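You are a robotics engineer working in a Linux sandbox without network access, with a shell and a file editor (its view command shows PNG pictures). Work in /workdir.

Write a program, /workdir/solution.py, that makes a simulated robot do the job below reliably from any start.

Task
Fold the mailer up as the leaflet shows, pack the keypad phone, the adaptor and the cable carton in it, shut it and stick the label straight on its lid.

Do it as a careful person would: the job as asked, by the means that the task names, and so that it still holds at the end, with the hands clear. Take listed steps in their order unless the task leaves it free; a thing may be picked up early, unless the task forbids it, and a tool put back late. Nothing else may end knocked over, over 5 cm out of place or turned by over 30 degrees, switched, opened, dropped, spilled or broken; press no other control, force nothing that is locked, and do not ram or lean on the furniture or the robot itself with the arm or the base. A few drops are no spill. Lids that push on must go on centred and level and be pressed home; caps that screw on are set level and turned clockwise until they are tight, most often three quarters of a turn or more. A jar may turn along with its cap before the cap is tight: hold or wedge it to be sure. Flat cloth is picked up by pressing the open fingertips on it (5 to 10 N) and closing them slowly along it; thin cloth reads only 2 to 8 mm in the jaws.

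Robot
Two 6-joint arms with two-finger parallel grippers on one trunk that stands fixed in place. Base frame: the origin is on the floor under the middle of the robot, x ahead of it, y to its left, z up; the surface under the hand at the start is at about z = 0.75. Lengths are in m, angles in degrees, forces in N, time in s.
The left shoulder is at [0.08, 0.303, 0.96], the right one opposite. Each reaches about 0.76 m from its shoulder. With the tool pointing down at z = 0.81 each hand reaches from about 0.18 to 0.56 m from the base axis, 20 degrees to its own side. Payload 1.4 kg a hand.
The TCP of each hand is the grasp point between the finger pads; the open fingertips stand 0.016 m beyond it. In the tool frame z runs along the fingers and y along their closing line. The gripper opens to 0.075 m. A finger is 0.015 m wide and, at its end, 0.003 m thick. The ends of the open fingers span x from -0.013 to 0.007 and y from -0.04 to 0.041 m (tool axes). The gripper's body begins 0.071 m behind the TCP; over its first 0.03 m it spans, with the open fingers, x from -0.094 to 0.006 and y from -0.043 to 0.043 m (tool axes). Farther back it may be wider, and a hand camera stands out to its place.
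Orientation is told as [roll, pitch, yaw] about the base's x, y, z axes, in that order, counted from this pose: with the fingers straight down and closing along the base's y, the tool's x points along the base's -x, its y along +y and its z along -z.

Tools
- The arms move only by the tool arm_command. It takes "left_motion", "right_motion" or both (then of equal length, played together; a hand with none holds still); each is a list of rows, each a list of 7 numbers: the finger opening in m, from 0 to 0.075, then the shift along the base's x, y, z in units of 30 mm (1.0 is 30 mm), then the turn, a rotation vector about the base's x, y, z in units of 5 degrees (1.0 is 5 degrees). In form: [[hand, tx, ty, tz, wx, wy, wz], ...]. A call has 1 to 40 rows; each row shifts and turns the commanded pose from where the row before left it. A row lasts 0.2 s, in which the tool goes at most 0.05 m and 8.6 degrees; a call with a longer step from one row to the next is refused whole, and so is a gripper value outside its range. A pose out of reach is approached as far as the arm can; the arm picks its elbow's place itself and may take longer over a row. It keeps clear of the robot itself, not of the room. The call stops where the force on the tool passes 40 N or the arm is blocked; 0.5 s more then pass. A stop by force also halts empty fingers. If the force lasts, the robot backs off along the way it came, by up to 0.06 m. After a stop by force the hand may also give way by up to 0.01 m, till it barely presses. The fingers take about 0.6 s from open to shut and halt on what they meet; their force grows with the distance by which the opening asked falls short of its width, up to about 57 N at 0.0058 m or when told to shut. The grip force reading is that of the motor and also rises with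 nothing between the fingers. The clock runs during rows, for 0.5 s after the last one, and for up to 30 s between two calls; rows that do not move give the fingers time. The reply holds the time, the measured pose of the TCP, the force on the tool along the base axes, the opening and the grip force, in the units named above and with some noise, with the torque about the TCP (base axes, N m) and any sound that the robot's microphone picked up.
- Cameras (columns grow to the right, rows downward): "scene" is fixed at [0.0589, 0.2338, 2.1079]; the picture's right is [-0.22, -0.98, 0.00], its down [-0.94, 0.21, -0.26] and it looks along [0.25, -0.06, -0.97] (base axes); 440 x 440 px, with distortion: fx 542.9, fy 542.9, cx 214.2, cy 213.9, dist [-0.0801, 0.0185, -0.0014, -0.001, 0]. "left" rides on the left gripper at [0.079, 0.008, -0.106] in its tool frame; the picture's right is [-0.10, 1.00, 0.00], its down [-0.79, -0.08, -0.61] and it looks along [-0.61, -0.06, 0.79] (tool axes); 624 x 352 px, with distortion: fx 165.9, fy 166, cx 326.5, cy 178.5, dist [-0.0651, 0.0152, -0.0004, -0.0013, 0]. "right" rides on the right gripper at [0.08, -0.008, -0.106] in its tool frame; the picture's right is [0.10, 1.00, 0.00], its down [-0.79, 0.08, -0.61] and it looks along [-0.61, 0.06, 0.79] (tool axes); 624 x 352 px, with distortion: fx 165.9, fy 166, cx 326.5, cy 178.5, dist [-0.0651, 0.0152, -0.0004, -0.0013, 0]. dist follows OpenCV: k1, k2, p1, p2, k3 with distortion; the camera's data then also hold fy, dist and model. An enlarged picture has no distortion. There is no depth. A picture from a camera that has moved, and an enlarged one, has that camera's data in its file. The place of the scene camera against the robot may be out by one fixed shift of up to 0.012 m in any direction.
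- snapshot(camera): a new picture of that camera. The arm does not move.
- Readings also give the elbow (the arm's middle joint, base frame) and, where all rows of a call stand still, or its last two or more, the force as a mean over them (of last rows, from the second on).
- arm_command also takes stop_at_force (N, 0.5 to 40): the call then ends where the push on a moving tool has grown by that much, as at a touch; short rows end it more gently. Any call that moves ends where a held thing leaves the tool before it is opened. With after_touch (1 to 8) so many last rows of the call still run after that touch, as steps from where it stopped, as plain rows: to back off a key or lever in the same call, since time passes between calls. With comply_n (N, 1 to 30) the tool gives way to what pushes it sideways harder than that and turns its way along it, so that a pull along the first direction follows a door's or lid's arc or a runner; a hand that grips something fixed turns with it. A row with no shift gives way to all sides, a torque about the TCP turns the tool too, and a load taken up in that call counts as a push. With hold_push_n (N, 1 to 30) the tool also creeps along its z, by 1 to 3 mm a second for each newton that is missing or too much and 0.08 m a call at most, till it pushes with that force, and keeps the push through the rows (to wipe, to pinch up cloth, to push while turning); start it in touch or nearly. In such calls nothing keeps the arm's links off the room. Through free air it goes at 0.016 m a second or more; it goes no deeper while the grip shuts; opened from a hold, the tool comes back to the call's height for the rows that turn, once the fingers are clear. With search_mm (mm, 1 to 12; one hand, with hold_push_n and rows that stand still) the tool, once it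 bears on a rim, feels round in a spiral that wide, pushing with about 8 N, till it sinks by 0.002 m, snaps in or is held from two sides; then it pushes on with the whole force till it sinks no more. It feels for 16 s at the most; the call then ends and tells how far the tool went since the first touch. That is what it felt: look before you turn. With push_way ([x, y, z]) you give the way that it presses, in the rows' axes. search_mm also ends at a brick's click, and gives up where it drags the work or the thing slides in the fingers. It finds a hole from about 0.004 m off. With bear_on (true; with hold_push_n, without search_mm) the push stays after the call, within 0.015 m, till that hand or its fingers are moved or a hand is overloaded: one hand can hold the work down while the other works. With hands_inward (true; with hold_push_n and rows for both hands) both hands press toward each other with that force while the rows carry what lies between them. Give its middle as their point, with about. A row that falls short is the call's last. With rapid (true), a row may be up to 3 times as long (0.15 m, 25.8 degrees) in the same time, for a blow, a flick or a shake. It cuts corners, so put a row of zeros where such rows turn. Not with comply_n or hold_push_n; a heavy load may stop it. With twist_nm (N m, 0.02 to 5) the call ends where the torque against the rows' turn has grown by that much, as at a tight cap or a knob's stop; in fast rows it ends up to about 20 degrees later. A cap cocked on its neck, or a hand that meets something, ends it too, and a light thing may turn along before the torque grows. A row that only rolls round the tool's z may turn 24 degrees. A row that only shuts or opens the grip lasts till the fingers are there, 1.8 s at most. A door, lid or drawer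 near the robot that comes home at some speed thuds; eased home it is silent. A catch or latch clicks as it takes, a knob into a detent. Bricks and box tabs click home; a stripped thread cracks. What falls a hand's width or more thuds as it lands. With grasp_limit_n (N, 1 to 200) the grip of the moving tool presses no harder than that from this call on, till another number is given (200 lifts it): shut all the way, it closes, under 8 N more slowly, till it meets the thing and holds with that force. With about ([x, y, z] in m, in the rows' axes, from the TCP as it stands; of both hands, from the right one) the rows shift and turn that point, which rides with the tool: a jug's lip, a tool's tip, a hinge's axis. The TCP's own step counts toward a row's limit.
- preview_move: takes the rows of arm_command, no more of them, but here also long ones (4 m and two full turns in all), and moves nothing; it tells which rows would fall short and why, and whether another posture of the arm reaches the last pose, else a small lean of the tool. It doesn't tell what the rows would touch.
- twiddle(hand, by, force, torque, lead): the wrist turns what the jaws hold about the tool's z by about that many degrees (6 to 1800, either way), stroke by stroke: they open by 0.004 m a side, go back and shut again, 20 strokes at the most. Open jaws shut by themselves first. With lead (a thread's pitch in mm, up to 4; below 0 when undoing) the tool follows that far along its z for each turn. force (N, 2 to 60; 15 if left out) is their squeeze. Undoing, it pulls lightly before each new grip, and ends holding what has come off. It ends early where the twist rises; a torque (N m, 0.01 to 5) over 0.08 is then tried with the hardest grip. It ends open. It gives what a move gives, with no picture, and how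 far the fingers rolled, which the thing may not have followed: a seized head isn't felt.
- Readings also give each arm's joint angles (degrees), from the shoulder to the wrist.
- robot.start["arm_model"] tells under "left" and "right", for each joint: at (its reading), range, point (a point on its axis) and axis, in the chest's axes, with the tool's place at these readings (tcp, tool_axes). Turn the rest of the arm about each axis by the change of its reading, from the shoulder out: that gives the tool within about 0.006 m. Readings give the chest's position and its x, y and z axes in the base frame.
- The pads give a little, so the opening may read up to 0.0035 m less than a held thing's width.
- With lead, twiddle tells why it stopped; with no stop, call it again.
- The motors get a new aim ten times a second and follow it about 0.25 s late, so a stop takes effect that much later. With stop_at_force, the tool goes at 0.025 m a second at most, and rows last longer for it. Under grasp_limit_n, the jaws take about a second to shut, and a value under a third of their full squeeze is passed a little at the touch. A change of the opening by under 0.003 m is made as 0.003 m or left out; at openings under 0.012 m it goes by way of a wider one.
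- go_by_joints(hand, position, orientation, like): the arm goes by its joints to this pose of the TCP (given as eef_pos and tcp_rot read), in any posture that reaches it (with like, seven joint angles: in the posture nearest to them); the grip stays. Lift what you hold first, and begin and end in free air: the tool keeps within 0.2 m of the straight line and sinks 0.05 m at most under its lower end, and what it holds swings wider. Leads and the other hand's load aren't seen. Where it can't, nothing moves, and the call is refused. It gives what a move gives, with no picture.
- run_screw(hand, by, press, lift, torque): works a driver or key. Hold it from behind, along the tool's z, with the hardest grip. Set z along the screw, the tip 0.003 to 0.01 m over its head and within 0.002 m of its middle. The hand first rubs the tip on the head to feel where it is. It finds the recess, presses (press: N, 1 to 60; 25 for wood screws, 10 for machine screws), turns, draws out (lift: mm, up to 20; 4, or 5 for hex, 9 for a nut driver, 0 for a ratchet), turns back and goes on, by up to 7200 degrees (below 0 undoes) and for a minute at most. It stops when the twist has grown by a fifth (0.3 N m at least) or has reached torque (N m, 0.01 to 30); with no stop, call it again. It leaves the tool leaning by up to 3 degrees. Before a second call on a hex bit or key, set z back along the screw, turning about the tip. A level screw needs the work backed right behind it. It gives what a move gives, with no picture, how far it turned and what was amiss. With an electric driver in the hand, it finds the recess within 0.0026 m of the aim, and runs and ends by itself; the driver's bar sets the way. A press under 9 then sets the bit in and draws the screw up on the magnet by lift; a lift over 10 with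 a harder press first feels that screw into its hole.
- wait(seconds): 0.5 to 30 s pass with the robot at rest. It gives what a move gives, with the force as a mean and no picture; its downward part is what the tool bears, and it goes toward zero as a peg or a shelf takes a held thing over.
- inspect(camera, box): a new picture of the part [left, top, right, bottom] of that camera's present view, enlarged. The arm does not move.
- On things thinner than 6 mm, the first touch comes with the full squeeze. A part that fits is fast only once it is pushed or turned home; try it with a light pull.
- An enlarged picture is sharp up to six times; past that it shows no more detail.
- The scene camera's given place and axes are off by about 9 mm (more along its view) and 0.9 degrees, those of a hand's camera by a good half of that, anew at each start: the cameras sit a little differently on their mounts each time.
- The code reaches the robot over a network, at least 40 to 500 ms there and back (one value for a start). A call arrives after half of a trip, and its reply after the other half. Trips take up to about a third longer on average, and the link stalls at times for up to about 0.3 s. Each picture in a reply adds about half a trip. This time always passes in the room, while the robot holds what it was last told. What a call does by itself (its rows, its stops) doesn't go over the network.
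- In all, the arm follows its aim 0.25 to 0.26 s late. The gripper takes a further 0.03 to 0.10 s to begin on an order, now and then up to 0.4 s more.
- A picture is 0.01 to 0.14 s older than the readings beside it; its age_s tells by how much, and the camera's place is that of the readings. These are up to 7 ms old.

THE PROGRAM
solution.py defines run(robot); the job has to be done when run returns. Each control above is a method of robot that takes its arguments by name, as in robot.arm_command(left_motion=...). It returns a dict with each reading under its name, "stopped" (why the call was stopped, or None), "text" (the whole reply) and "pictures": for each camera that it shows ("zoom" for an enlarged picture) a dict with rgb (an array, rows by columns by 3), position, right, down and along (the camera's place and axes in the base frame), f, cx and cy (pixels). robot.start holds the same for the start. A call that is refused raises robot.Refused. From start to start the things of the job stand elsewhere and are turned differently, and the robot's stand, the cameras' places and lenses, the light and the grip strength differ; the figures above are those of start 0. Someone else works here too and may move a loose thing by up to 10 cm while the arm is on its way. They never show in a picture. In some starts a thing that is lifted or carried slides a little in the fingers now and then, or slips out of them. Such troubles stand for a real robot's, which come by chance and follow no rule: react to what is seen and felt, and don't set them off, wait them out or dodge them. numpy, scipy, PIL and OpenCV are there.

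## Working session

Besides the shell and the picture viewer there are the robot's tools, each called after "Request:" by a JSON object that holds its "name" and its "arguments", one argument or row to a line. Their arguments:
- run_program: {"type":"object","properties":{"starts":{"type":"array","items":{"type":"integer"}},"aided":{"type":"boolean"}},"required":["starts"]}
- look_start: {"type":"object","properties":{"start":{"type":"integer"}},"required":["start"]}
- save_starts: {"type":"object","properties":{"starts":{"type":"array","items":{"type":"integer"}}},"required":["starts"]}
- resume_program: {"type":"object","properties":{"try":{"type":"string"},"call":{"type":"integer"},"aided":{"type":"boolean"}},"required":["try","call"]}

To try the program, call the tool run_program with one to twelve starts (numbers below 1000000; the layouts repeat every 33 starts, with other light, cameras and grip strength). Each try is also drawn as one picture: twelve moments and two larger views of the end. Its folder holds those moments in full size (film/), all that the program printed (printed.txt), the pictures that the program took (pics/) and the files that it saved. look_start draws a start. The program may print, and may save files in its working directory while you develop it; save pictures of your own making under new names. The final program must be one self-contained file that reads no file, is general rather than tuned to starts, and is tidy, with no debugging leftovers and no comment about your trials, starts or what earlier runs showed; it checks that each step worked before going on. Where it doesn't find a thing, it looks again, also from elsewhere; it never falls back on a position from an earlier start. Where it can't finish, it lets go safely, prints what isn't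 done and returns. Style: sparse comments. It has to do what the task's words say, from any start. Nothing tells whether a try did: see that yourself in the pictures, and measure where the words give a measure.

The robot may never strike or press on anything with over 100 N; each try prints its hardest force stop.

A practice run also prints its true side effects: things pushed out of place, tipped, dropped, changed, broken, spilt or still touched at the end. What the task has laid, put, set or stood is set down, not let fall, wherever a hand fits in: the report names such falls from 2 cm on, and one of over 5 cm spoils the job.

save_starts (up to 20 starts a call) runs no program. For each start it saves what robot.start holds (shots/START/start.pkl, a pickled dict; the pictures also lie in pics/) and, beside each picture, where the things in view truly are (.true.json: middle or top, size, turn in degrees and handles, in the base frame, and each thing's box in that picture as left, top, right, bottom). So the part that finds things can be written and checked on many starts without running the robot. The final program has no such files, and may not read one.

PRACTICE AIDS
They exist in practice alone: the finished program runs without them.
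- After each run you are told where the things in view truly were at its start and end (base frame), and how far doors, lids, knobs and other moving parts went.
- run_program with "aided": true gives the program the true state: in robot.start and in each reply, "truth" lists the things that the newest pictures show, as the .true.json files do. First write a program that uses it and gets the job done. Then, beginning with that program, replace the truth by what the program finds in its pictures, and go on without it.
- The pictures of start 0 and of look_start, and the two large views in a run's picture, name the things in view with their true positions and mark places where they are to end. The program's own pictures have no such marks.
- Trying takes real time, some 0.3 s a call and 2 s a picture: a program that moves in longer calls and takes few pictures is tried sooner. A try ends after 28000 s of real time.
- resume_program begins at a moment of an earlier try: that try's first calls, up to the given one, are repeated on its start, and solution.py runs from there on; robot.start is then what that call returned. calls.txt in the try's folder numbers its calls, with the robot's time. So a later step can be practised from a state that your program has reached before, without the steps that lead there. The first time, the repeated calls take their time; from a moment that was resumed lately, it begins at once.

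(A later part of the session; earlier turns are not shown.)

```bash
cd /workdir && cat src/f_shut.py src/g_pack.py src/h_label.py
```

```text
class Shutter(Folder):
    def hold_front(self, hand):
        def at(z, w):
            return self.on_front(hand, 90, w, z, v=0.045, roll=48)

        self.rig.move(0.04, 7.5, **{hand: at(0.13, 0.026)})
        self.rig.follow(hand, [at(0.076, 0.026)], 0.02, 0)
        self.rig.move(0.012, **{hand: at(0.044, 0.026)})
        self.rig.move(0.012, rest=3, **{hand: at(0.044, 0)})
        self.rig.move(0.012, **{hand: at(0.044, 0).pushing(-17 * UP)})

    def on_tuck(self, fold, twist=0, w=0.022, v=0.068):
        """Fingers astride the tuck from the right; they bear on it when twisted by some 25 degrees."""
        R, t = Mailer(self.frame, self.mailer.folds | {"tuck": fold}).placements()["tuck"]
        p = self.frame.into(R @ vec(0.2505, -v, Mailer.CARD / 2 + twist / 10000) + t)
        return self.pose(p, lean("right", 0, 70, fold - 90 + twist), w, (0, 0, 0.004))

    def fold_tuck(self):
        move = self.rig.move
        move(0.04, 7.5, right=self.on_tuck(0, 15, 0.05, 0.14).shifted(0.02 * UP))
        self.rig.follow("right", [self.on_tuck(0, 15, 0.05, 0.105)], 0.02, 0)
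        move(0.015, right=[self.on_tuck(0, 15, 0.04), self.on_tuck(0, 25)])
        self.rig.follow("right", [self.on_tuck(a, 32) for a in (20, 42, 64, 85, 105, 122)], most=2, within=0.005)
        self.rig.relax("right")
        move(0.015, right=[self.on_tuck(a, 15) for a in (100, 80)] + [self.on_tuck(64, 0, 0.03)])
        move(0.03, right=self.on_tuck(64, 0, 0.03, 0.15).shifted(0.02 * UP))
        self.mailer.folds["tuck"] = 64

    def on_wing(self, hand, fold, out=0.038, behind=0.004, push=0.0, give=0.0):
        turn = lean(hand, 0, np.interp(fold, (60, 170), (55, 63)), 15, np.interp(fold, (20, 70, 140, 170), (22, 10, 45, 55)))
        pose = self.on_panel(f"{hand} wing", {f"{hand} wing": fold}, (0.168, SIDE[hand] * (0.0845 + out), -behind), turn)
        return pose.shifted(-give * self.frame.R[:, 0]).pushing(self.frame.R @ vec(-cos(fold), -SIDE[hand] * sin(fold), 0) * push)

    def fold_wing(self, hand):
        move = self.rig.move
        move(0.04, 7.5, **{hand: self.on_wing(hand, 0, 0.085, 0.02).shifted(0.03 * UP)})
        move(0.02, **{hand: self.on_wing(hand, 0, 0.04, 0.03)})
        sweep = ((15, 3, 0.014), (38, 3, 0.019), (65, 2, 0.015), (95, 1.5, 0.006), (125, 1.5, 0), (152, 1.5, 0), (175, 2, 0), (186, 3, 0))
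        self.rig.follow(hand, [self.on_wing(hand, a, push=f, give=g) for a, f, g in sweep], most=4, within=0.012, gate=0.012)
        self.rig.relax(hand)
        move(0.015, **{hand: [self.on_wing(hand, a) for a in (150, 125, 100, 75)] + [self.on_wing(hand, 70, behind=0.05)]})
        self.mailer.folds[f"{hand} wing"] = 92

    def on_corner(self, slope, tuck, w=0.043, reach=0.037, push=0.0):
        """The front fingertip on the tuck, the other towards the lid, which slopes up so much from its crease."""
        R, t = self.mailer.placements()["back"]
        hinge = self.frame.into(R @ vec(0.117, 0.01, Mailer.CARD / 2) + t)
        down_lid, flap = ry(slope)[:, 0], ry(slope + 180 - tuck)
        p = hinge - 0.1045 * down_lid + flap @ vec(reach, 0, -0.0015)
        return self.finger(p, lean("left", max(12, 55 - slope), 0, 90), w, (-1, 0, 0), push * down_lid)

    def shut_lid(self):
        move, rest = self.rig.move, self.mailer.folds["tuck"]
        slope = 180 - self.mailer.folds["back"] - self.mailer.folds["lid"]
        first = self.on_corner(slope, rest)
        move(0.04, 7.5, left=first.shifted(0.045 * UP))
        self.rig.follow("left", [first.shifted(0.008 * UP)], 0.02, 0)
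        way = ((86, 72, 1), (78, 88, 2), (68, 102, 3), (57, 112, 3), (46, 116, 3), (36, 116, 2), (27, 116, 2), (20, 114, 2))
        self.rig.follow("left", [self.on_corner(a, b, push=f) for a, b, f in way], most=3, within=0.004)

    def on_top(self, slope, pitch, w, push):
        """The rear fingertip on the lid."""
        R, t = self.mailer.placements()["back"]
        hinge = self.frame.into(R @ vec(0.117, 0.01, Mailer.CARD / 2) + t)
        p = hinge + ry(slope) @ vec(-0.068, 0, 0.0015)
        return self.finger(p, lean("left", pitch, 0, 90), w, (1, 0, 0), -push * ry(slope)[:, 2])

    def press_lid(self):
        way = ((19, 22, 0.047, 5), (15, 8, 0.056, 5), (8, 2, 0.056, 6), (0, 2, 0.056, 8))
        self.rig.relax("left")
        for pose in way:
            self.rig.move(0.006, left=self.on_top(*pose))
        self.rig.move(0.01, rest=2, left=self.on_top(-1, 2, 0.056, 16))
        self.let_go("left")


SHOULDER = vec(0.06, 0.3)
# where each thing goes in the tray: u, v, the height of what it lies on, and the heading of the hand
BERTHS = {"keypad phone": (0.002, 0, 0.003, -90), "adaptor": (0.007, -0.031, 0.02, 0), "cable carton": (0.007, 0.031, 0.02, 0)}


def turned(frame, turn, along=0.0):
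    return Frame(*frame.out((along, 0, 0))[:2], frame.yaw + turn)


class Packer(Shutter):
    def spot(self, thing, view, centre, radius):
        score, rough = thing.search(view, centre, radius)
        fine, frame = thing.refine(view, rough)
        return frame if max(score, fine) > 0.78 else None

    def locate(self, thing):
        """Looks for the thing where it was, then over the whole bench."""
        near = [(thing.frame.o, 0.16)] if thing.frame else []
        for centre, radius in near + [(vec(0.48, 0.28, BENCH), 0.3), (vec(0.48, -0.1, BENCH), 0.35)]:
            frame = self.spot(thing, self.eyes.overview(centre, radius), centre, radius)
            if frame:
                thing.frame = frame
                return
        raise Trouble(f"the {thing.name} is not to be seen")

    def astride(self, frame, tilt, w, z=0.0):
        return frame.pose((0, 0, z + 0.005), ry(-tilt), w)

    def room_for(self, pose, thing):
        """How near the hand comes to anything but this thing."""
        P = hand_cloud(pose.w) @ pose.R.T + pose.p
        walls = rim(self.mailer, pose.p)[0]
        gaps = [self.room.clearance(P), cKDTree(np.r_[walls[walls[:, 2] > BENCH + 0.012], np.zeros((1, 3))]).query(P)[0].min() - 0.004]
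        for other in self.things:
            if other is not thing:
                u0, u1, v0, v1 = other.box()
                u, v, z = other.frame.into(P).T
                gaps.append(np.max([u0 - u, u - u1, v0 - v, v - v1, z - other.height], 0).min())
        return min(gaps)

    def grasp_cost(self, thing, frame, tilt):
        """How awkward it is to take or set down the thing with the hand heading along this frame."""
        pose = self.astride(frame, tilt, min(OPEN, thing.width + 0.024))
        gap = self.room_for(pose, thing)
        if gap < 0.001 or not self.arm["left"].reaches(pose.shifted(0.075 * UP), pose.shifted(0.004 * pose.R[:, 2])):
            return np.inf
        return (max(0.012 - gap, 0) / 0.005) ** 2 + ((tilt - 30) / 14) ** 2

    def grasps(self, thing, frame, tilts=(-10, 0, 10, 20, 27, 33, 39, 44)):
        found = [(self.grasp_cost(thing, turned(frame, turn), tilt), turn, tilt) for turn in (0, 180) for tilt in tilts]
        return sorted(g for g in found if g[0] < np.inf)

    def packing_grasps(self, thing, frame):
        return self.grasps(thing, frame, (27, 33, 39, 44) if BERTHS[thing.name][3] == 0 else (5, 15, 27, 33, 39, 44))

    def swing(self, frames, tilt, w, z):
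        """Poses from over one frame to over the next, with the wrist turned the way that it can go."""
        way = []
        for a, b in zip(frames, frames[1:]):
            bearings = [np.degrees(np.arctan2(*(f.o[:2] - SHOULDER)[::-1])) for f in (a, b)]
            yaws = [bearing + wrap(f.yaw - bearing) for f, bearing in zip((a, b), bearings)]
            way += [self.astride(Frame(*(a.o + s * (b.o - a.o))[:2], np.interp(s, (0, 1), yaws)), tilt, w, z) for s in (0, 0.5, 1)]
        return way

    def approach(self, thing, turn, tilt):
        frame, w = turned(thing.frame, turn), min(OPEN, thing.width + 0.024)
        return self.swing([Frame(*PARK["left"][:2], 30), frame], tilt, w, 0.13)[1:] + [self.astride(frame, tilt, w, z) for z in (0.065, 0.03, 0)]

    def feasible(self, thing, grasps):
        return [g for g in grasps[:6] if self.rig.previews("left", self.approach(thing, *g[1:]))]

    def holds(self, thing):
        return -0.008 < self.arm["left"].reading.w - thing.width < 0.005

    def pick(self, thing, turn, tilt):
        """Takes the thing, unless the hand's camera shows that it is not where it was."""
        move = self.rig.move
        *swing, high, low, down = self.approach(thing, turn, tilt)
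        move(0.04, 7.5, left=swing)
        move(0.02, left=high)
        if thing.doubts < 2 and not thing.in_place(self.eyes.look("left")):
            thing.doubts += 1
            return False
        thing.doubts = 0
        self.rig.follow("left", [low], 0.015, 1)
        arrived = move(0.01, left=down)
        self.rig.relax("left")
        if arrived and self.arm["left"].lag[2] > -0.009:
            move(1, rest=5, options={"grasp_limit_n": 24}, left=down.opened(0))
            if self.holds(thing):
                move(0.02, left=high.opened(0))
                return self.holds(thing)
        move(1, rest=2, left=down.shifted(0.002 * UP))
        move(0.015, left=high)
        return False

    def set_down(self, thing, frames, tilt, high, low):
        move = self.rig.move
        move(0.03, 7.5, left=self.swing(frames, tilt, 0, high))
        if not self.holds(thing):
            return False
        self.rig.follow("left", [self.astride(frames[-1], tilt, 0, high - 0.015)], 0.015, 1)
        move(0.012, left=self.astride(frames[-1], tilt, 0, low - 0.003))
        self.rig.relax("left")
        held = self.holds(thing)
        move(1, rest=2, left=self.astride(frames[-1], tilt, thing.width + 0.009, low - 0.001))
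        move(0.015, left=self.astride(frames[-1], tilt, thing.width + 0.009, high))
        return held

    def withdraw(self):
        self.rig.move(0.03, options={"grasp_limit_n": 200}, left=self.arm["left"].aim.shifted(0.04 * UP))
        self.park("left")

    def shift(self, thing, needed):
        """Moves the thing to a free place from which it can be packed."""
        others = [t for t in self.things if t is not thing]
        grasps = self.feasible(thing, self.grasps(thing, thing.frame))
        if not grasps:
            return self.draw(thing)
        plans = []
        for cost, place in self.room.spots(thing, needed, others):
            if plans and cost > min(plans)[0]:
                break
            if self.packing_grasps(thing, place):
                plans += [(cost + (c + self.grasp_cost(thing, place, tilt)) / 3, turn, tilt, *place.o[:2], place.yaw) for c, turn, tilt in grasps[:3]]
                plans = [p for p in plans if p[0] < np.inf]
        if not plans:
            raise Trouble(f"there is no free place for the {thing.name}")
        _, turn, tilt, *place = min(plans)
        done = self.pick(thing, turn, tilt) and self.set_down(thing, [turned(thing.frame, turn), Frame(*place)], tilt, 0.06, 0)
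        if done:
            thing.frame = turned(Frame(*place), turn)
        self.withdraw()
        return done

    def draw(self, thing):
        """Slides the thing under a fingertip to where it can be taken."""
        start, near = thing.frame, np.minimum(self.room.low, self.room.around(*(t for t in self.things if t is not thing)))
        shifts = np.moveaxis(np.mgrid[-0.16:0.161:0.02, -0.16:0.161:0.02], 0, 2).reshape(-1, 2)
        lengths = np.linalg.norm(shifts, axis=1)
        cost = 10 * lengths + sum(self.room.crowding(near, np.c_[start.o[:2] + s * shifts, np.full(len(shifts), start.yaw)], [thing.box()], 0.012)
                                  for s in (0.25, 0.5, 0.75, 1))
        for k in cost.argsort()[:120]:
            ends = [Frame(*(start.o[:2] + s * shifts[k]), start.yaw) for s in (1, 0.8)]
            if lengths[k] < 0.03 or not all(self.grasps(thing, end, (20, 33, 39)) for end in ends):
                continue
            for pitch, yaw in ((30, 0), (42, 0), (15, 0), (0, 0), (42, 90), (52, 90), (60, 90), (0, 90), (-15, 90), (-15, 0), (-28, 90)):
                turn = rz(np.degrees(np.arctan2(*(start.o[:2] - SHOULDER)[::-1])) - start.yaw) @ lean("left", pitch, 0, yaw)
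                first = start.pose((0, 0, thing.height + 0.002), turn, 0)
                last, pull = first.shifted(ends[0].o - start.o), 2.5 * unit(ends[0].o - start.o)
                way = [first.shifted(0.12 * UP - 0.06 * first.R[:, 2]), first.shifted(0.05 * UP), first.shifted(0.01 * first.R[:, 2]), last]
                if self.arm["left"].reaches(*way[1:]) and min(self.room_for(p, thing) for p in (first, last)) > 0.003 and self.rig.previews("left", way):
                    self.rig.move(0.04, 7.5, left=way[:2])
                    self.rig.follow("left", [first.shifted(0.012 * UP)], 0.015, 1)
                    self.rig.move(0.01, left=[first, first.pushing(-4 * UP), first.pushing(pull - 4 * UP), last.pushing(pull - 4 * UP), last.pushing(-3 * UP)])
                    self.let_go("left", 0.06 * UP)
                    self.withdraw()
                    thing.frame = ends[0]
                    return False
        raise Trouble(f"the {thing.name} is out of reach")

    def in_tray(self, thing):
        return (abs(self.frame.into(thing.frame.o)[:2]) < (0.05, 0.085)).all()

    def pack(self, thing):
        u, v, z, heading = BERTHS[thing.name]
        for _ in range(7):
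            self.locate(thing)
            if self.in_tray(thing):
                break
            grasps = self.feasible(thing, self.packing_grasps(thing, thing.frame))
            if not grasps:
                self.shift(thing, self.room.needed({"pack": self.frame.place}, []))
                continue
            _, turn, tilt = grasps[0]
            berth = turned(Frame(*self.frame.out((u, v, 0))[:2], self.frame.yaw + heading), 0, -cos(turn) * thing.pins / 2)
            beside = Frame(*self.frame.out((u - 0.01, 0.2, 0))[:2], berth.yaw / 2)
            done = self.pick(thing, turn, tilt) and self.set_down(thing, [turned(thing.frame, turn), beside, berth], tilt, 0.09, z)
            if abs(self.frame.into(self.arm["left"].aim.p)[1]) < 0.12:
                self.rig.move(0.03, 7.5, left=self.astride(beside, tilt, OPEN, 0.11))
            self.withdraw()
            if done:
                break
        else:
            raise Trouble(f"the {thing.name} could not be packed")
        self.things.remove(thing)


LID = 0.0665


class Labeller(Packer):
    def on_label(self, frame, z, w=0.0, back=0.0, left=0.0, tip=0.0, pitch=58):
        """The right fingers on the near right corner of a label that lies at this height."""
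        p = (0.014 - LABEL[0] / 2 - back, 0.007 - LABEL[1] / 2 + left, z)
        return frame.pose(p, rx(-tip) @ lean("right", pitch, 38, -90), w)

    def find_label(self):
        for centre, radius in ((vec(0.5, -0.27, BENCH), 0.28), (vec(0.5, 0, BENCH), 0.5)):
            view = self.eyes.overview(centre, radius)
            score, rough = search_label(view, centre, radius)
            if score > 0.7:
                self.label = fit_label(view, rough, FEEDER_HEIGHT, vec(0.01, 0.01, 1e-4, 1e-4, 1e-4, 0.1), (8, 4, 3))[0]
                return
        raise Trouble("the label is not to be seen")

    def pinch_label(self):
        """Takes the label by its corner, where it stands out from the feeder; gives the height at which it did."""
        move, follow, label = self.rig.move, self.rig.follow, self.label
        move(0.04, 7.5, right=self.on_label(label, FEEDER_HEIGHT + 0.07, 0.03, 0.05, -0.01))
        move(0.02, right=self.on_label(label, FEEDER_HEIGHT + 0.045, 0.03, 0.035, -0.01))
        label, z, share = fit_label(self.eyes.look("right", (236, 60, 436, 220)), label, FEEDER_HEIGHT,
                                    vec(0.015, 0.015, 0.015, 0.03, 0.03, 0.08), (40, 24, 12, 6, 3))
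        if share < 0.7:
            return None
        self.label = label
        follow("right", [self.on_label(label, z + 0.008, 0.03, 0.03, -0.01)], 0.02, 0)
        follow("right", [self.on_label(label, z + 0.002, 0.028)], 0.01, 1)
        move(0.005, rest=3, right=self.on_label(label, z + 0.002))
        self.rig.relax("right")
        return z

    def peel_label(self, z):
        way = ((0.01, 0, 0, 0), (0.022, -0.003, 0.003, 5), (0.036, -0.006, 0.008, 10), (0.05, -0.008, 0.014, 14),
               (0.065, -0.01, 0.02, 14), (0.08, -0.01, 0.026, 10), (0.1, 0, 0.03, 0))
        for up, back, left, tip in way:
            moved = self.rig.move(0.008, right=self.on_label(self.label, z + up, 0, back, left, tip))
            if not moved or np.linalg.norm(self.arm["right"].lag) > 0.025:
                return False
        return True

    def lay_label(self, place):
        move = self.rig.move
        move(0.03, right=[self.on_label(place, 0.16), self.on_label(place, LID + 0.052, 0, -0.008, 0, -8)])
        way = ((0.04, -0.01, -8), (0.03, -0.009, -7), (0.02, -0.005, -4), (0.01, -0.0015, 0))
        move(0.006, right=[self.on_label(place, LID + z, 0, back, 0, tip) for z, back, tip in way])
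        self.rig.follow("right", [self.on_label(place, LID + 0.004)], 0.006, 0)

    def on_patch(self, place, u, v, over=0.0, force=0.0):
        """The left fingertip on the label."""
        return place.pose((u, v, LID + over), lean("left", 8, 22, 90), 0, (0.006, 0, TIP), -force * UP)

    def dab(self, place, spots):
        path = []
        for u, v in spots:
            above, on = self.on_patch(place, u, v, 0.007), self.on_patch(place, u, v, force=5)
            path += [above, on, on, above]
        return self.rig.move(0.02, left=path)

    def press_label(self, held, place):
        move = self.rig.move
        move(0.04, 7.5, left=self.on_patch(place, 0.013, 0.036, 0.08))
        self.rig.follow("left", [self.on_patch(place, 0.013, 0.036, 0.008)], 0.02, 0)
        self.dab(place, [(0.013, 0.036), (0, 0.018), (0.013, 0)])
        move(0.01, left=[self.on_patch(place, 0, 0, 0.007), self.on_patch(place, 0, 0, force=8)])
        move(0.006, rest=1, right=self.on_label(held, LID + 0.014, 0.016, -0.006))
        move(0.006, right=[self.on_label(held, LID + 0.014, 0.016, back, left) for back, left in ((0.004, -0.006), (0.012, -0.014), (0.025, -0.03))])
        move(0.03, right=self.on_label(held, LID + 0.06, 0.016, 0.04, -0.06))
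        self.park("right")
        for v in range(2, -3, -1):
            self.dab(place, [(0.0128 * u * (-1) ** v, 0.018 * v) for u in range(-2, 3)])
        self.let_go("left")
        self.park("left")
```

```bash
cd /workdir && cat src/b_see.py src/c_eyes.py
```

```text
class View:
    """A picture and the camera that took it; less the camera's tone, white has no hue and the bench no light."""

    WOOD = vec(-0.26, 0.54, 0)

    def __init__(self, picture, tone=(0, 0, 0)):
        self.rgb = np.asarray(picture["rgb"])
        self.o = vec(*picture["position"])
        axes = np.column_stack([picture[k] for k in ("right", "down", "along")])
        self.R = Rotation.from_matrix(axes).as_matrix()
        self.f = vec(picture["f"], picture.get("fy", picture["f"]))
        self.c = vec(picture["cx"], picture["cy"])
        self.dist = np.zeros(5) if picture.get("dist") is None else vec(*picture["dist"])
        self.size = vec(*self.rgb.shape[1::-1])
        self.log = np.log(cv2.GaussianBlur(self.rgb.astype(np.float32), (0, 0), 0.8) + 6)
        self.hue = cv2.GaussianBlur(self.log[..., [1, 0]] - self.log[..., [0, 2]], (0, 0), 1.0) - np.float32(tone[:2])
        self.log -= np.float32(tone[2])

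    def tone(self):
        """The camera's tone, from the bench: the warmest of the common colours before the robot."""
        grid = np.dstack([*np.mgrid[0.3:0.7:0.005, -0.4:0.4:0.005], np.full((80, 160), BENCH)])
        px = self.project(grid)
        use = self.shows(px) & ((grid - self.o) @ self.R[:, 2] > 0.05)
        colours = np.dstack([self.sample(self.hue, px), self.sample(self.log, px)[..., 1]])[use]
        colours = colours[(colours[:, 1] - colours[:, 0] > 0.35) & (colours[:, 2] > 3.5)]
        pale = colours[:, 0] - 0.4 * colours[:, 1]
        return np.median(colours[abs(pale - np.percentile(pale, 15)) < 0.05], 0) - self.WOOD

    def moved(self, x, pivot):
        view, turn = copy.copy(self), expm(x[3:])
        view.o, view.R = pivot + turn @ (self.o - pivot) + x[:3], turn @ self.R
        return view

    def project(self, P):
        Q = (P - self.o) @ self.R
        n = np.clip(Q[..., :2] / np.maximum(Q[..., 2:], 1e-3), -4, 4)
        x, y = n[..., 0], n[..., 1]
        k1, k2, p1, p2, _ = self.dist
        r = x * x + y * y
        s = 1 + k1 * r + k2 * r * r
        return np.stack([x * s + 2 * p1 * x * y + p2 * (r + 2 * x * x),
                         y * s + p1 * (r + 2 * y * y) + 2 * p2 * x * y], -1) * self.f + self.c

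    def rays(self, px):
        n = ((np.asarray(px, float) - self.c) / self.f).reshape(-1, 1, 2)
        n = cv2.undistortPoints(n, np.eye(3), self.dist)[:, 0]
        return np.c_[n, np.ones(len(n))] @ self.R.T

    def lift(self, px, z):
        d = self.rays(px)
        return self.o + d * (z - self.o[2]) / d[:, 2:]

    def shows(self, px, margin=0):
        return ((px > margin) & (px < self.size - 1 - margin)).all(-1)

    def sample(self, image, px):
        px = px.astype(np.float32)
        return cv2.remap(image, px[..., 0], px[..., 1], cv2.INTER_LINEAR, borderMode=cv2.BORDER_REPLICATE)


def mirrored(half):
    return half + [(u, -v) for u, v in half[::-1]]


def blank_panels():
    """Each panel's parent, the way it reaches out from its crease, and its outline in mm."""
    panels = {
        "floor": (None, (0, 0), mirrored([(-54, 95.7), (54, 95.7)])),
        "front": ("floor", (-1, 0), mirrored([(-106, 2), (-109, 8), (-116.2, 10.5), (-116.2, 92.2), (-54, 92.2)])),
        "back": ("floor", (1, 0), mirrored([(54, 92.2), (117, 92.2)])),
        "lid": ("back", (1, 0), mirrored([(117, 84.5), (221.5, 84.5)])),
        "tuck": ("lid", (1, 0), mirrored([(221.5, 80), (260, 80), (272, 74), (278, 57)])),
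    }
    ear = [(56.5, 92.2), (56.5, 139), (60, 142), (99.5, 142), (113.5, 118), (115, 92.2)]
    sides = {
        "front ear": ("front", [(-u, v) for u, v in ear[::-1]]),
        "back ear": ("back", ear),
        "outer": ("floor", [(-55.5, 95.7), (-55.5, 158.8), (55.5, 158.8), (55.5, 95.7)]),
        "top": ("outer", [(-52, 158.8), (-52, 165.6), (52, 165.6), (52, 158.8)]),
        "inner": ("top", [(-52, 165.6), (-48.5, 227.6), (48.5, 227.6), (52, 165.6)]),
        "wing": ("lid", [(120, 84.5), (126, 103), (137, 117), (151, 130), (164, 138.5), (196, 138.5), (215, 84.5)]),
    }
    for hand, s in SIDE.items():
        for name, (parent, outline) in sides.items():
            parent = f"{hand} {parent}" if parent in sides else parent
            panels[f"{hand} {name}"] = (parent, (0, s), [(u, s * v) for u, v in outline[::s]])
    return panels


class Mailer:
    """Where the mailer lies and how far each crease is folded."""

    PANELS = blank_panels()
    CARD = 0.003

    def __init__(self, frame, folds=None):
        self.frame = frame
        self.folds = dict.fromkeys(self.PANELS, 0.0) | (folds or {})

    def varied(self, x, names=()):
        f = self.frame
        folds = {n: self.folds[n] + np.degrees(a) for n, a in zip(names, x[3:])}
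        return Mailer(Frame(f.o[0] + x[0], f.o[1] + x[1], f.yaw + np.degrees(x[2])), self.folds | folds)

    @classmethod
    def outline(cls, name):
        flat = np.array(cls.PANELS[name][2]) / 1000
        return np.c_[flat, np.full(len(flat), cls.CARD / 2)]

    def placements(self):
        """For each panel, the turn and shift that take it from the flat blank to its place."""
        placed = {None: (self.frame.R, self.frame.o)}
        for name, (parent, way, _) in self.PANELS.items():
            R, t = placed[parent]
            if self.folds[name]:
                way = vec(*way, 0)
                crease = way * (self.outline(name) @ way).min() + (0, 0, self.CARD / 2)
                turn = expm(cross(way, (0, 0, 1)) * np.radians(self.folds[name]))
                R, t = R @ turn, t + R @ (crease - turn @ crease)
            placed[name] = R, t
        del placed[None]
        return placed

    def polygons(self):
        return {name: self.outline(name) @ R.T + t for name, (R, t) in self.placements().items()}

    def silhouette(self, view):
        mask = np.zeros(view.rgb.shape[:2], np.uint8)
        for corners in self.polygons().values():
            ring = np.concatenate([np.linspace(a, b, 4, False) for a, b in zip(corners, np.roll(corners, -1, 0))])
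            cv2.fillPoly(mask, [np.round(view.project(ring) * 8).astype(np.int32)], 1, shift=3)
        return mask


def rim_samples(spacing=0.005):
    """Points along the edges of all panels, each with its edge's direction and its panel's number."""
    rows = []
    for k, name in enumerate(Mailer.PANELS):
        corners = Mailer.outline(name)
        for a, b in zip(corners, np.roll(corners, -1, 0)):
            n = int(np.linalg.norm(b - a) / spacing)
            rows += [np.r_[a + (b - a) * (i + 0.5) / n, unit(b - a), k] for i in range(n) if n > 1]
    rows = np.array(rows)
    return rows[:, :3], rows[:, 3:6], rows[:, 6].astype(int)


RIM, RIM_WAY, RIM_PANEL = rim_samples()


def rim(mailer, eye):
    """The edge samples on the faces turned to the eye, their directions and the ways out of the card."""
    R, t = (np.array(a)[RIM_PANEL] for a in zip(*mailer.placements().values()))
    P, way, normal = np.einsum("nij,nj->ni", R, RIM) + t, np.einsum("nij,nj->ni", R, RIM_WAY), R[:, :, 2]
    facing = np.sign(((eye - P) * normal).sum(1))[:, None]
    return P + facing * normal * Mailer.CARD / 2, way, np.cross(normal, way)


def find_edges(view, mailer, reach):
    """Where, within reach pixels of the model's outline, the picture turns from card to bench."""
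    P, way, out = rim(mailer, view.o)
    px = view.project(P)
    along = view.project(P + 1e-3 * way) - px
    normal = along[:, ::-1] * (-1, 1) / (np.linalg.norm(along, axis=1)[:, None] + 1e-9)
    normal *= np.sign((normal * (view.project(P + 1e-3 * out) - px)).sum(1))[:, None]
    ray = P - view.o
    use = view.shows(px, 8) & (ray @ view.R[:, 2] > 0.4 * np.linalg.norm(ray, axis=1))
    beyond = px[:, None] + normal[:, None] * vec(2.5, 4, 6)[:, None]
    use &= ~view.sample(mailer.silhouette(view), beyond).any(1)
    s = np.arange(-reach - 4, reach + 4.1, 0.5)
    line = px[:, None] + normal[:, None] * s[:, None]
    hue, light = view.sample(view.hue, line), view.sample(view.log, line)[..., 1]

    def drop(a, k):
        return a[:, 8 - k:len(s) - 8 - k] - a[:, 8 + k:len(s) - 8 + k]

    score = drop(hue[..., 0], 6) + 0.3 * drop(light, 4) if reach > 5 else drop(light, 2)
    score *= (hue[:, :-16, 1] > 0.25) & (hue[:, 16:, 1] > 0.36) & (drop(hue[..., 0], 8) > 0.05)
    j, i = np.clip(score.argmax(1), 1, score.shape[1] - 2), np.arange(len(P))
    a, b, c = score[i, j - 1], score[i, j], score[i, j + 1]
    offset = s[8 + j] + 0.5 * np.clip(0.5 * (a - c) / np.minimum(a - 2 * b + c, -1e-6), -1, 1)
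    found = use & (b > 0.1)
    unhidden = use & (hue[:, len(s) // 2 - 8, 1] > 0.25) & (hue[:, len(s) // 2 + 8, 1] > 0.36)
    return found, (px + normal * offset[:, None])[found], normal[found], max(unhidden.sum(), 0.4 * use.sum())


def fit_outline(vary, spread, reaches):
    """Fits the unknowns of vary(x) -> (views, mailer) to the outline seen in the pictures.

    Gives them, their covariance and the share of the unhidden outline that was found where it should be.
    """
    x = np.zeros(len(spread))
    for reach in reaches:
        views, mailer = vary(x)
        edges = [find_edges(view, mailer, reach) for view in views]

        def misses(x):
            views, mailer = vary(x)
            return np.concatenate([((view.project(rim(mailer, view.o)[0][found]) - px) * normal).sum(1)
                                   for view, (found, px, normal, _) in zip(views, edges)])

        miss, scale = misses(x), max(0.5, reach / 5)
        J = np.column_stack([(misses(x + d) - miss) / 1e-5 for d in 1e-5 * np.eye(len(x))])
        step = np.zeros(len(x))
        for _ in range(12):
            weight = 1 / (scale ** 2 + (miss + J @ step) ** 2)
            information = (J.T * weight) @ J / 4 + np.diag(spread ** -2.0)
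            step = -np.linalg.solve(information, (J.T * weight) @ miss / 4 + x / spread ** 2)
        x = x + step
    share = (abs(miss + J @ step) < 1).sum() / max(1, sum(e[3] for e in edges))
    return x, np.linalg.inv(information), share


def card_colour(hue):
    """One for card, minus one for the bench, and nought for what may hide either."""
    return np.interp(hue[..., 0] - 0.4 * hue[..., 1], (-0.45, -0.35, -0.27, -0.2), (-1, 1, 1, 0)).astype(np.float32)


def match_shape(view, mailer, names, span, turn):
    """Searches place, heading and these folds for the silhouette that covers most card and least bench."""
    cell = 2 * (mailer.frame.o - view.o) @ view.R[:, 2] / view.f[0]
    n = int(span / cell)
    card = np.pad(cv2.resize(card_colour(view.hue), None, fx=0.5, fy=0.5, interpolation=cv2.INTER_AREA), n)
    strayed = 40 * (np.mgrid[-n:n + 1, -n:n + 1] ** 2).sum(0) / n ** 2

    def placed(trial, cost):
        shape = cv2.resize(trial.silhouette(view).astype(np.float32), None, fx=0.5, fy=0.5, interpolation=cv2.INTER_AREA)
        score = cv2.matchTemplate(card, shape, cv2.TM_CCORR) - strayed
        row, column = np.unravel_index(score.argmax(), score.shape)
        o = view.lift(view.project(trial.frame.o) + 2 * vec(column - n, row - n), BENCH)[0]
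        return score.max() - cost, Mailer(Frame(*o[:2], trial.frame.yaw), trial.folds)

    best = mailer
    for scale in (1, 0.3):
        for name in (*names, None, *names[:1]):
            folds, (x, y, yaw) = best.folds, best.frame.place
            trials = [(Mailer(Frame(x, y, yaw + turn * s), folds), 0) if name is None else
                      (Mailer(best.frame, folds | {name: folds[name] + 36 * s}), 0.6 * abs(folds[name] + 36 * s - mailer.folds[name]))
                      for s in scale * np.linspace(-1, 1, 13)]
            best = max((placed(*trial) for trial in trials), key=lambda found: found[0])[1]
    return best


def search_blank(view, near=None, cell=0.004):
    """Matches the flat blank, at every place and heading or near a frame, against the card's colour."""
    n = int(0.31 / cell)
    middle, span = (vec(0.45, 0), 0.28) if near is None else (near.o, 0.05)
    steps = cell * np.arange(-n - int(span / cell), n + int(span / cell) + 1)
    x, y = np.meshgrid(middle[0] + steps, middle[1] + steps, indexing="ij")
    P = np.dstack([x, y, np.full_like(x, BENCH)])
    px, ray = view.project(P), P - view.o
    hue = view.sample(view.hue, px)
    seen = view.shows(px) & (ray @ view.R[:, 2] > 0.4 * np.linalg.norm(ray, axis=2))
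    card = seen * card_colour(hue)
    best = (-np.inf,)
    for yaw in range(-180, 180, 4) if near is None else near.yaw + np.arange(-8, 9, 2):
        shape = np.zeros((2 * n + 1, 2 * n + 1), np.uint8)
        for corners in Mailer(Frame(0, 0, yaw)).polygons().values():
            cv2.fillPoly(shape, [np.round((corners[:, 1::-1] / cell + n) * 8).astype(np.int32)], 1, shift=3)
        pattern = 2.0 * shape - cv2.dilate(shape, np.ones((11, 11), np.uint8))
        score = cv2.matchTemplate(card, pattern.astype(np.float32), cv2.TM_CCORR) / abs(pattern).sum()
        i, j = np.unravel_index(score.argmax(), score.shape)
        best = max(best, (score[i, j], x[i + n, 0], y[0, j + n], yaw))
    return best[0], Mailer(Frame(*best[1:]))


def about(view_pivot, pivot, axes):
    """The shifts and turns about one pivot that unit moves along and about these axes make at another."""
    return np.block([[axes, np.cross(axes.T, view_pivot - pivot).T], [np.zeros((3, 3)), axes]])


class Eyes:
    """The three cameras, with what has been learnt of their errors and those of the arms."""

    SCENE_SPREAD = vec(0.008, 0.008, 0.012, 0.015, 0.015, 0.015)
    FINGER_TIPS = np.array([(0.006, -0.039, TIP), (0.006, 0.039, TIP)])

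    def __init__(self, rig):
        self.rig = rig
        self.scene_error = np.zeros(6)
        self.scene = View(rig.robot.start["pictures"]["scene"])
        self.tones = {camera: View(picture).tone() for camera, picture in rig.robot.start["pictures"].items()}

    def take(self, camera, box=None):
        """A picture as the robot gives it, with the state of the arm that carries the camera."""
        if box is None:
            picture = self.rig.robot.snapshot(camera=camera)["pictures"][camera]
        else:
            picture = self.rig.robot.inspect(camera=camera, box=[int(b) for b in box])["pictures"]["zoom"]
        view, arm = View(picture, self.tones[camera]), self.rig.arm.get(camera)
        return camera, view, arm and arm.reading, arm and arm.error_terms(arm.q)

    def placed(self, shot):
        camera, view, tool, terms = shot
        if camera == "scene":
            return view.moved(self.scene_error, view.o)
        errors = self.rig.arm[camera].errors
        mount = np.r_[tool.R @ errors[-6:-3], tool.R @ errors[-3:]]
        return view.moved(mount, view.o).moved(terms @ errors[:-6], tool.p)

    def look(self, camera, box=None):
        return self.placed(self.take(camera, box))

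    def scene_box(self, centre, radius):
        view = self.scene.moved(self.scene_error, self.scene.o)
        half = min(radius * view.f[0] / ((centre - view.o) @ view.R[:, 2]), view.size.min() / 2 - 1)
        middle = np.clip(view.project(centre), half, view.size - 1 - half)
        return [*(middle - half), *(middle + half)]

    def overview(self, centre, radius):
        return self.look("scene", self.scene_box(centre, radius))

    def finger_tips(self, shots):
        """The pixels of the two open fingertips: the peaks of what stays dark in all these pictures."""
        _, view, tool, _ = shots[0]
        light, found = np.max([shot[1].rgb[..., 0] for shot in shots], 0).astype(float), []
        expected = view.project(tool.p + self.FINGER_TIPS @ tool.R.T)
        mm = np.linalg.norm(expected[0] - expected[1]) / 78
        for x, y in expected:
            left, top = int(x - 14 * mm), int(y - 14 * mm)
            patch = cv2.GaussianBlur(light[top:int(y + 22 * mm), left:int(x + 14 * mm)], (0, 0), 0.8)
            dark = patch < 0.55 * np.median(patch[:int(6 * mm)])
            count, labels, stats, _ = cv2.connectedComponentsWithStats(dark.astype(np.uint8))
            if count < 2:
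                return None
            ys, xs = np.nonzero(labels == 1 + stats[1:, cv2.CC_STAT_AREA].argmax())
            found.append((left + xs[ys < ys.min() + mm].mean(), top + ys.min() - 0.5))
        shift = np.array(found) - expected
        return np.array(found) if (abs(shift[0] - shift[1]) < (7 * mm, 2.5 * mm)).all() else None

    def calibrate(self, shots, tips, mailer):
        """Fits the errors of arms and cameras, and the blank's place, to pictures of the flat blank."""
        n = len(Arm.MEAN)
        part = {"left": slice(0, n), "right": slice(n, 2 * n), "scene": slice(2 * n, 2 * n + 6)}
        spread = np.r_[Arm.SPREAD, Arm.SPREAD, self.SCENE_SPREAD, 0.1, 0.1, 0.5]
        mean = np.r_[Arm.MEAN, Arm.MEAN, np.zeros(9)]
        sightings = [self.first_sight(shot, mailer) for shot in shots]
        for _ in range(3):
            now = np.r_[self.rig.arm["left"].errors, self.rig.arm["right"].errors, self.scene_error, 0, 0, 0]
            blocks = []
            for shot, (seen, pivot, covariance) in ((a, b) for a, b in zip(shots, sightings) if b):
                camera, view, tool, terms = shot
                placed, frame, A = self.placed(shot), mailer.frame, np.zeros((6, len(now)))
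                turn = frame.R @ seen.R @ placed.R.T
                y = np.r_[frame.out(seen.o) - pivot - turn @ (placed.o - pivot), logm(turn)]
                A[:, -3:] = -about(pivot, frame.o, np.eye(3))[:, [0, 1, 5]]
                if camera == "scene":
                    A[:, part[camera]] = about(pivot, placed.o, np.eye(3))
                else:
                    A[:, part[camera]] = np.c_[terms, about(pivot, placed.o, tool.R)]
                root = np.linalg.inv(np.linalg.cholesky(covariance + np.diag([0.0008] * 3 + [0.003] * 3) ** 2))
                blocks.append((root @ A, root @ y))
            for shot, px in tips:
                camera, view, tool, _ = shot
                errors, A = self.rig.arm[camera].errors[-6:], np.zeros((4, len(now)))

                def shown(e):
                    mounted = view.moved(np.r_[tool.R @ e[:3], tool.R @ e[3:]], view.o)
                    return mounted.project(tool.p + self.FINGER_TIPS @ tool.R.T).ravel() / (0.003 * view.f[0])

                A[:, part[camera].stop - 6:part[camera].stop] = np.transpose(
                    [(shown(errors + d) - shown(errors)) / 1e-5 for d in 1e-5 * np.eye(6)])
                blocks.append((A, px.ravel() / (0.003 * view.f[0]) - shown(errors)))
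            weights = np.ones(len(blocks))
            for _ in range(4):
                step = np.linalg.lstsq(np.vstack([np.diag(1 / spread)] + [w * A for w, (A, _) in zip(weights, blocks)]),
                                       np.concatenate([(mean - now) / spread] + [w * y for w, (_, y) in zip(weights, blocks)]),
                                       rcond=None)[0]
                misfit = np.array([np.mean((A @ step - y) ** 2) for A, y in blocks])
                weights = 1 / np.sqrt(1 + misfit / 4)
            for hand in HANDS:
                self.rig.arm[hand].errors = (now + step)[part[hand]]
            self.scene_error = (now + step)[part["scene"]]
            mailer = mailer.varied(step[-3:])
        return mailer, misfit

    def first_sight(self, shot, mailer):
        """The camera's pose in the blank's frame, as this picture alone gives it."""
        camera, _, tool, _ = shot
        view = self.placed(shot)
        pivot = mailer.frame.o if camera == "scene" else tool.p
        score, near = search_blank(view, mailer.frame)
        x, covariance, share = fit_outline(lambda x: ([view.moved(x, pivot)], near),
                                           vec(0.02, 0.02, 0.02, 0.1, 0.1, 0.1), (16, 12, 8, 5, 3, 3))
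        if share < 0.3:
            return None
        seen = view.moved(x, pivot)
        seen.o, seen.R = near.frame.into(seen.o), near.frame.R.T @ seen.R
        return seen, pivot, covariance
```

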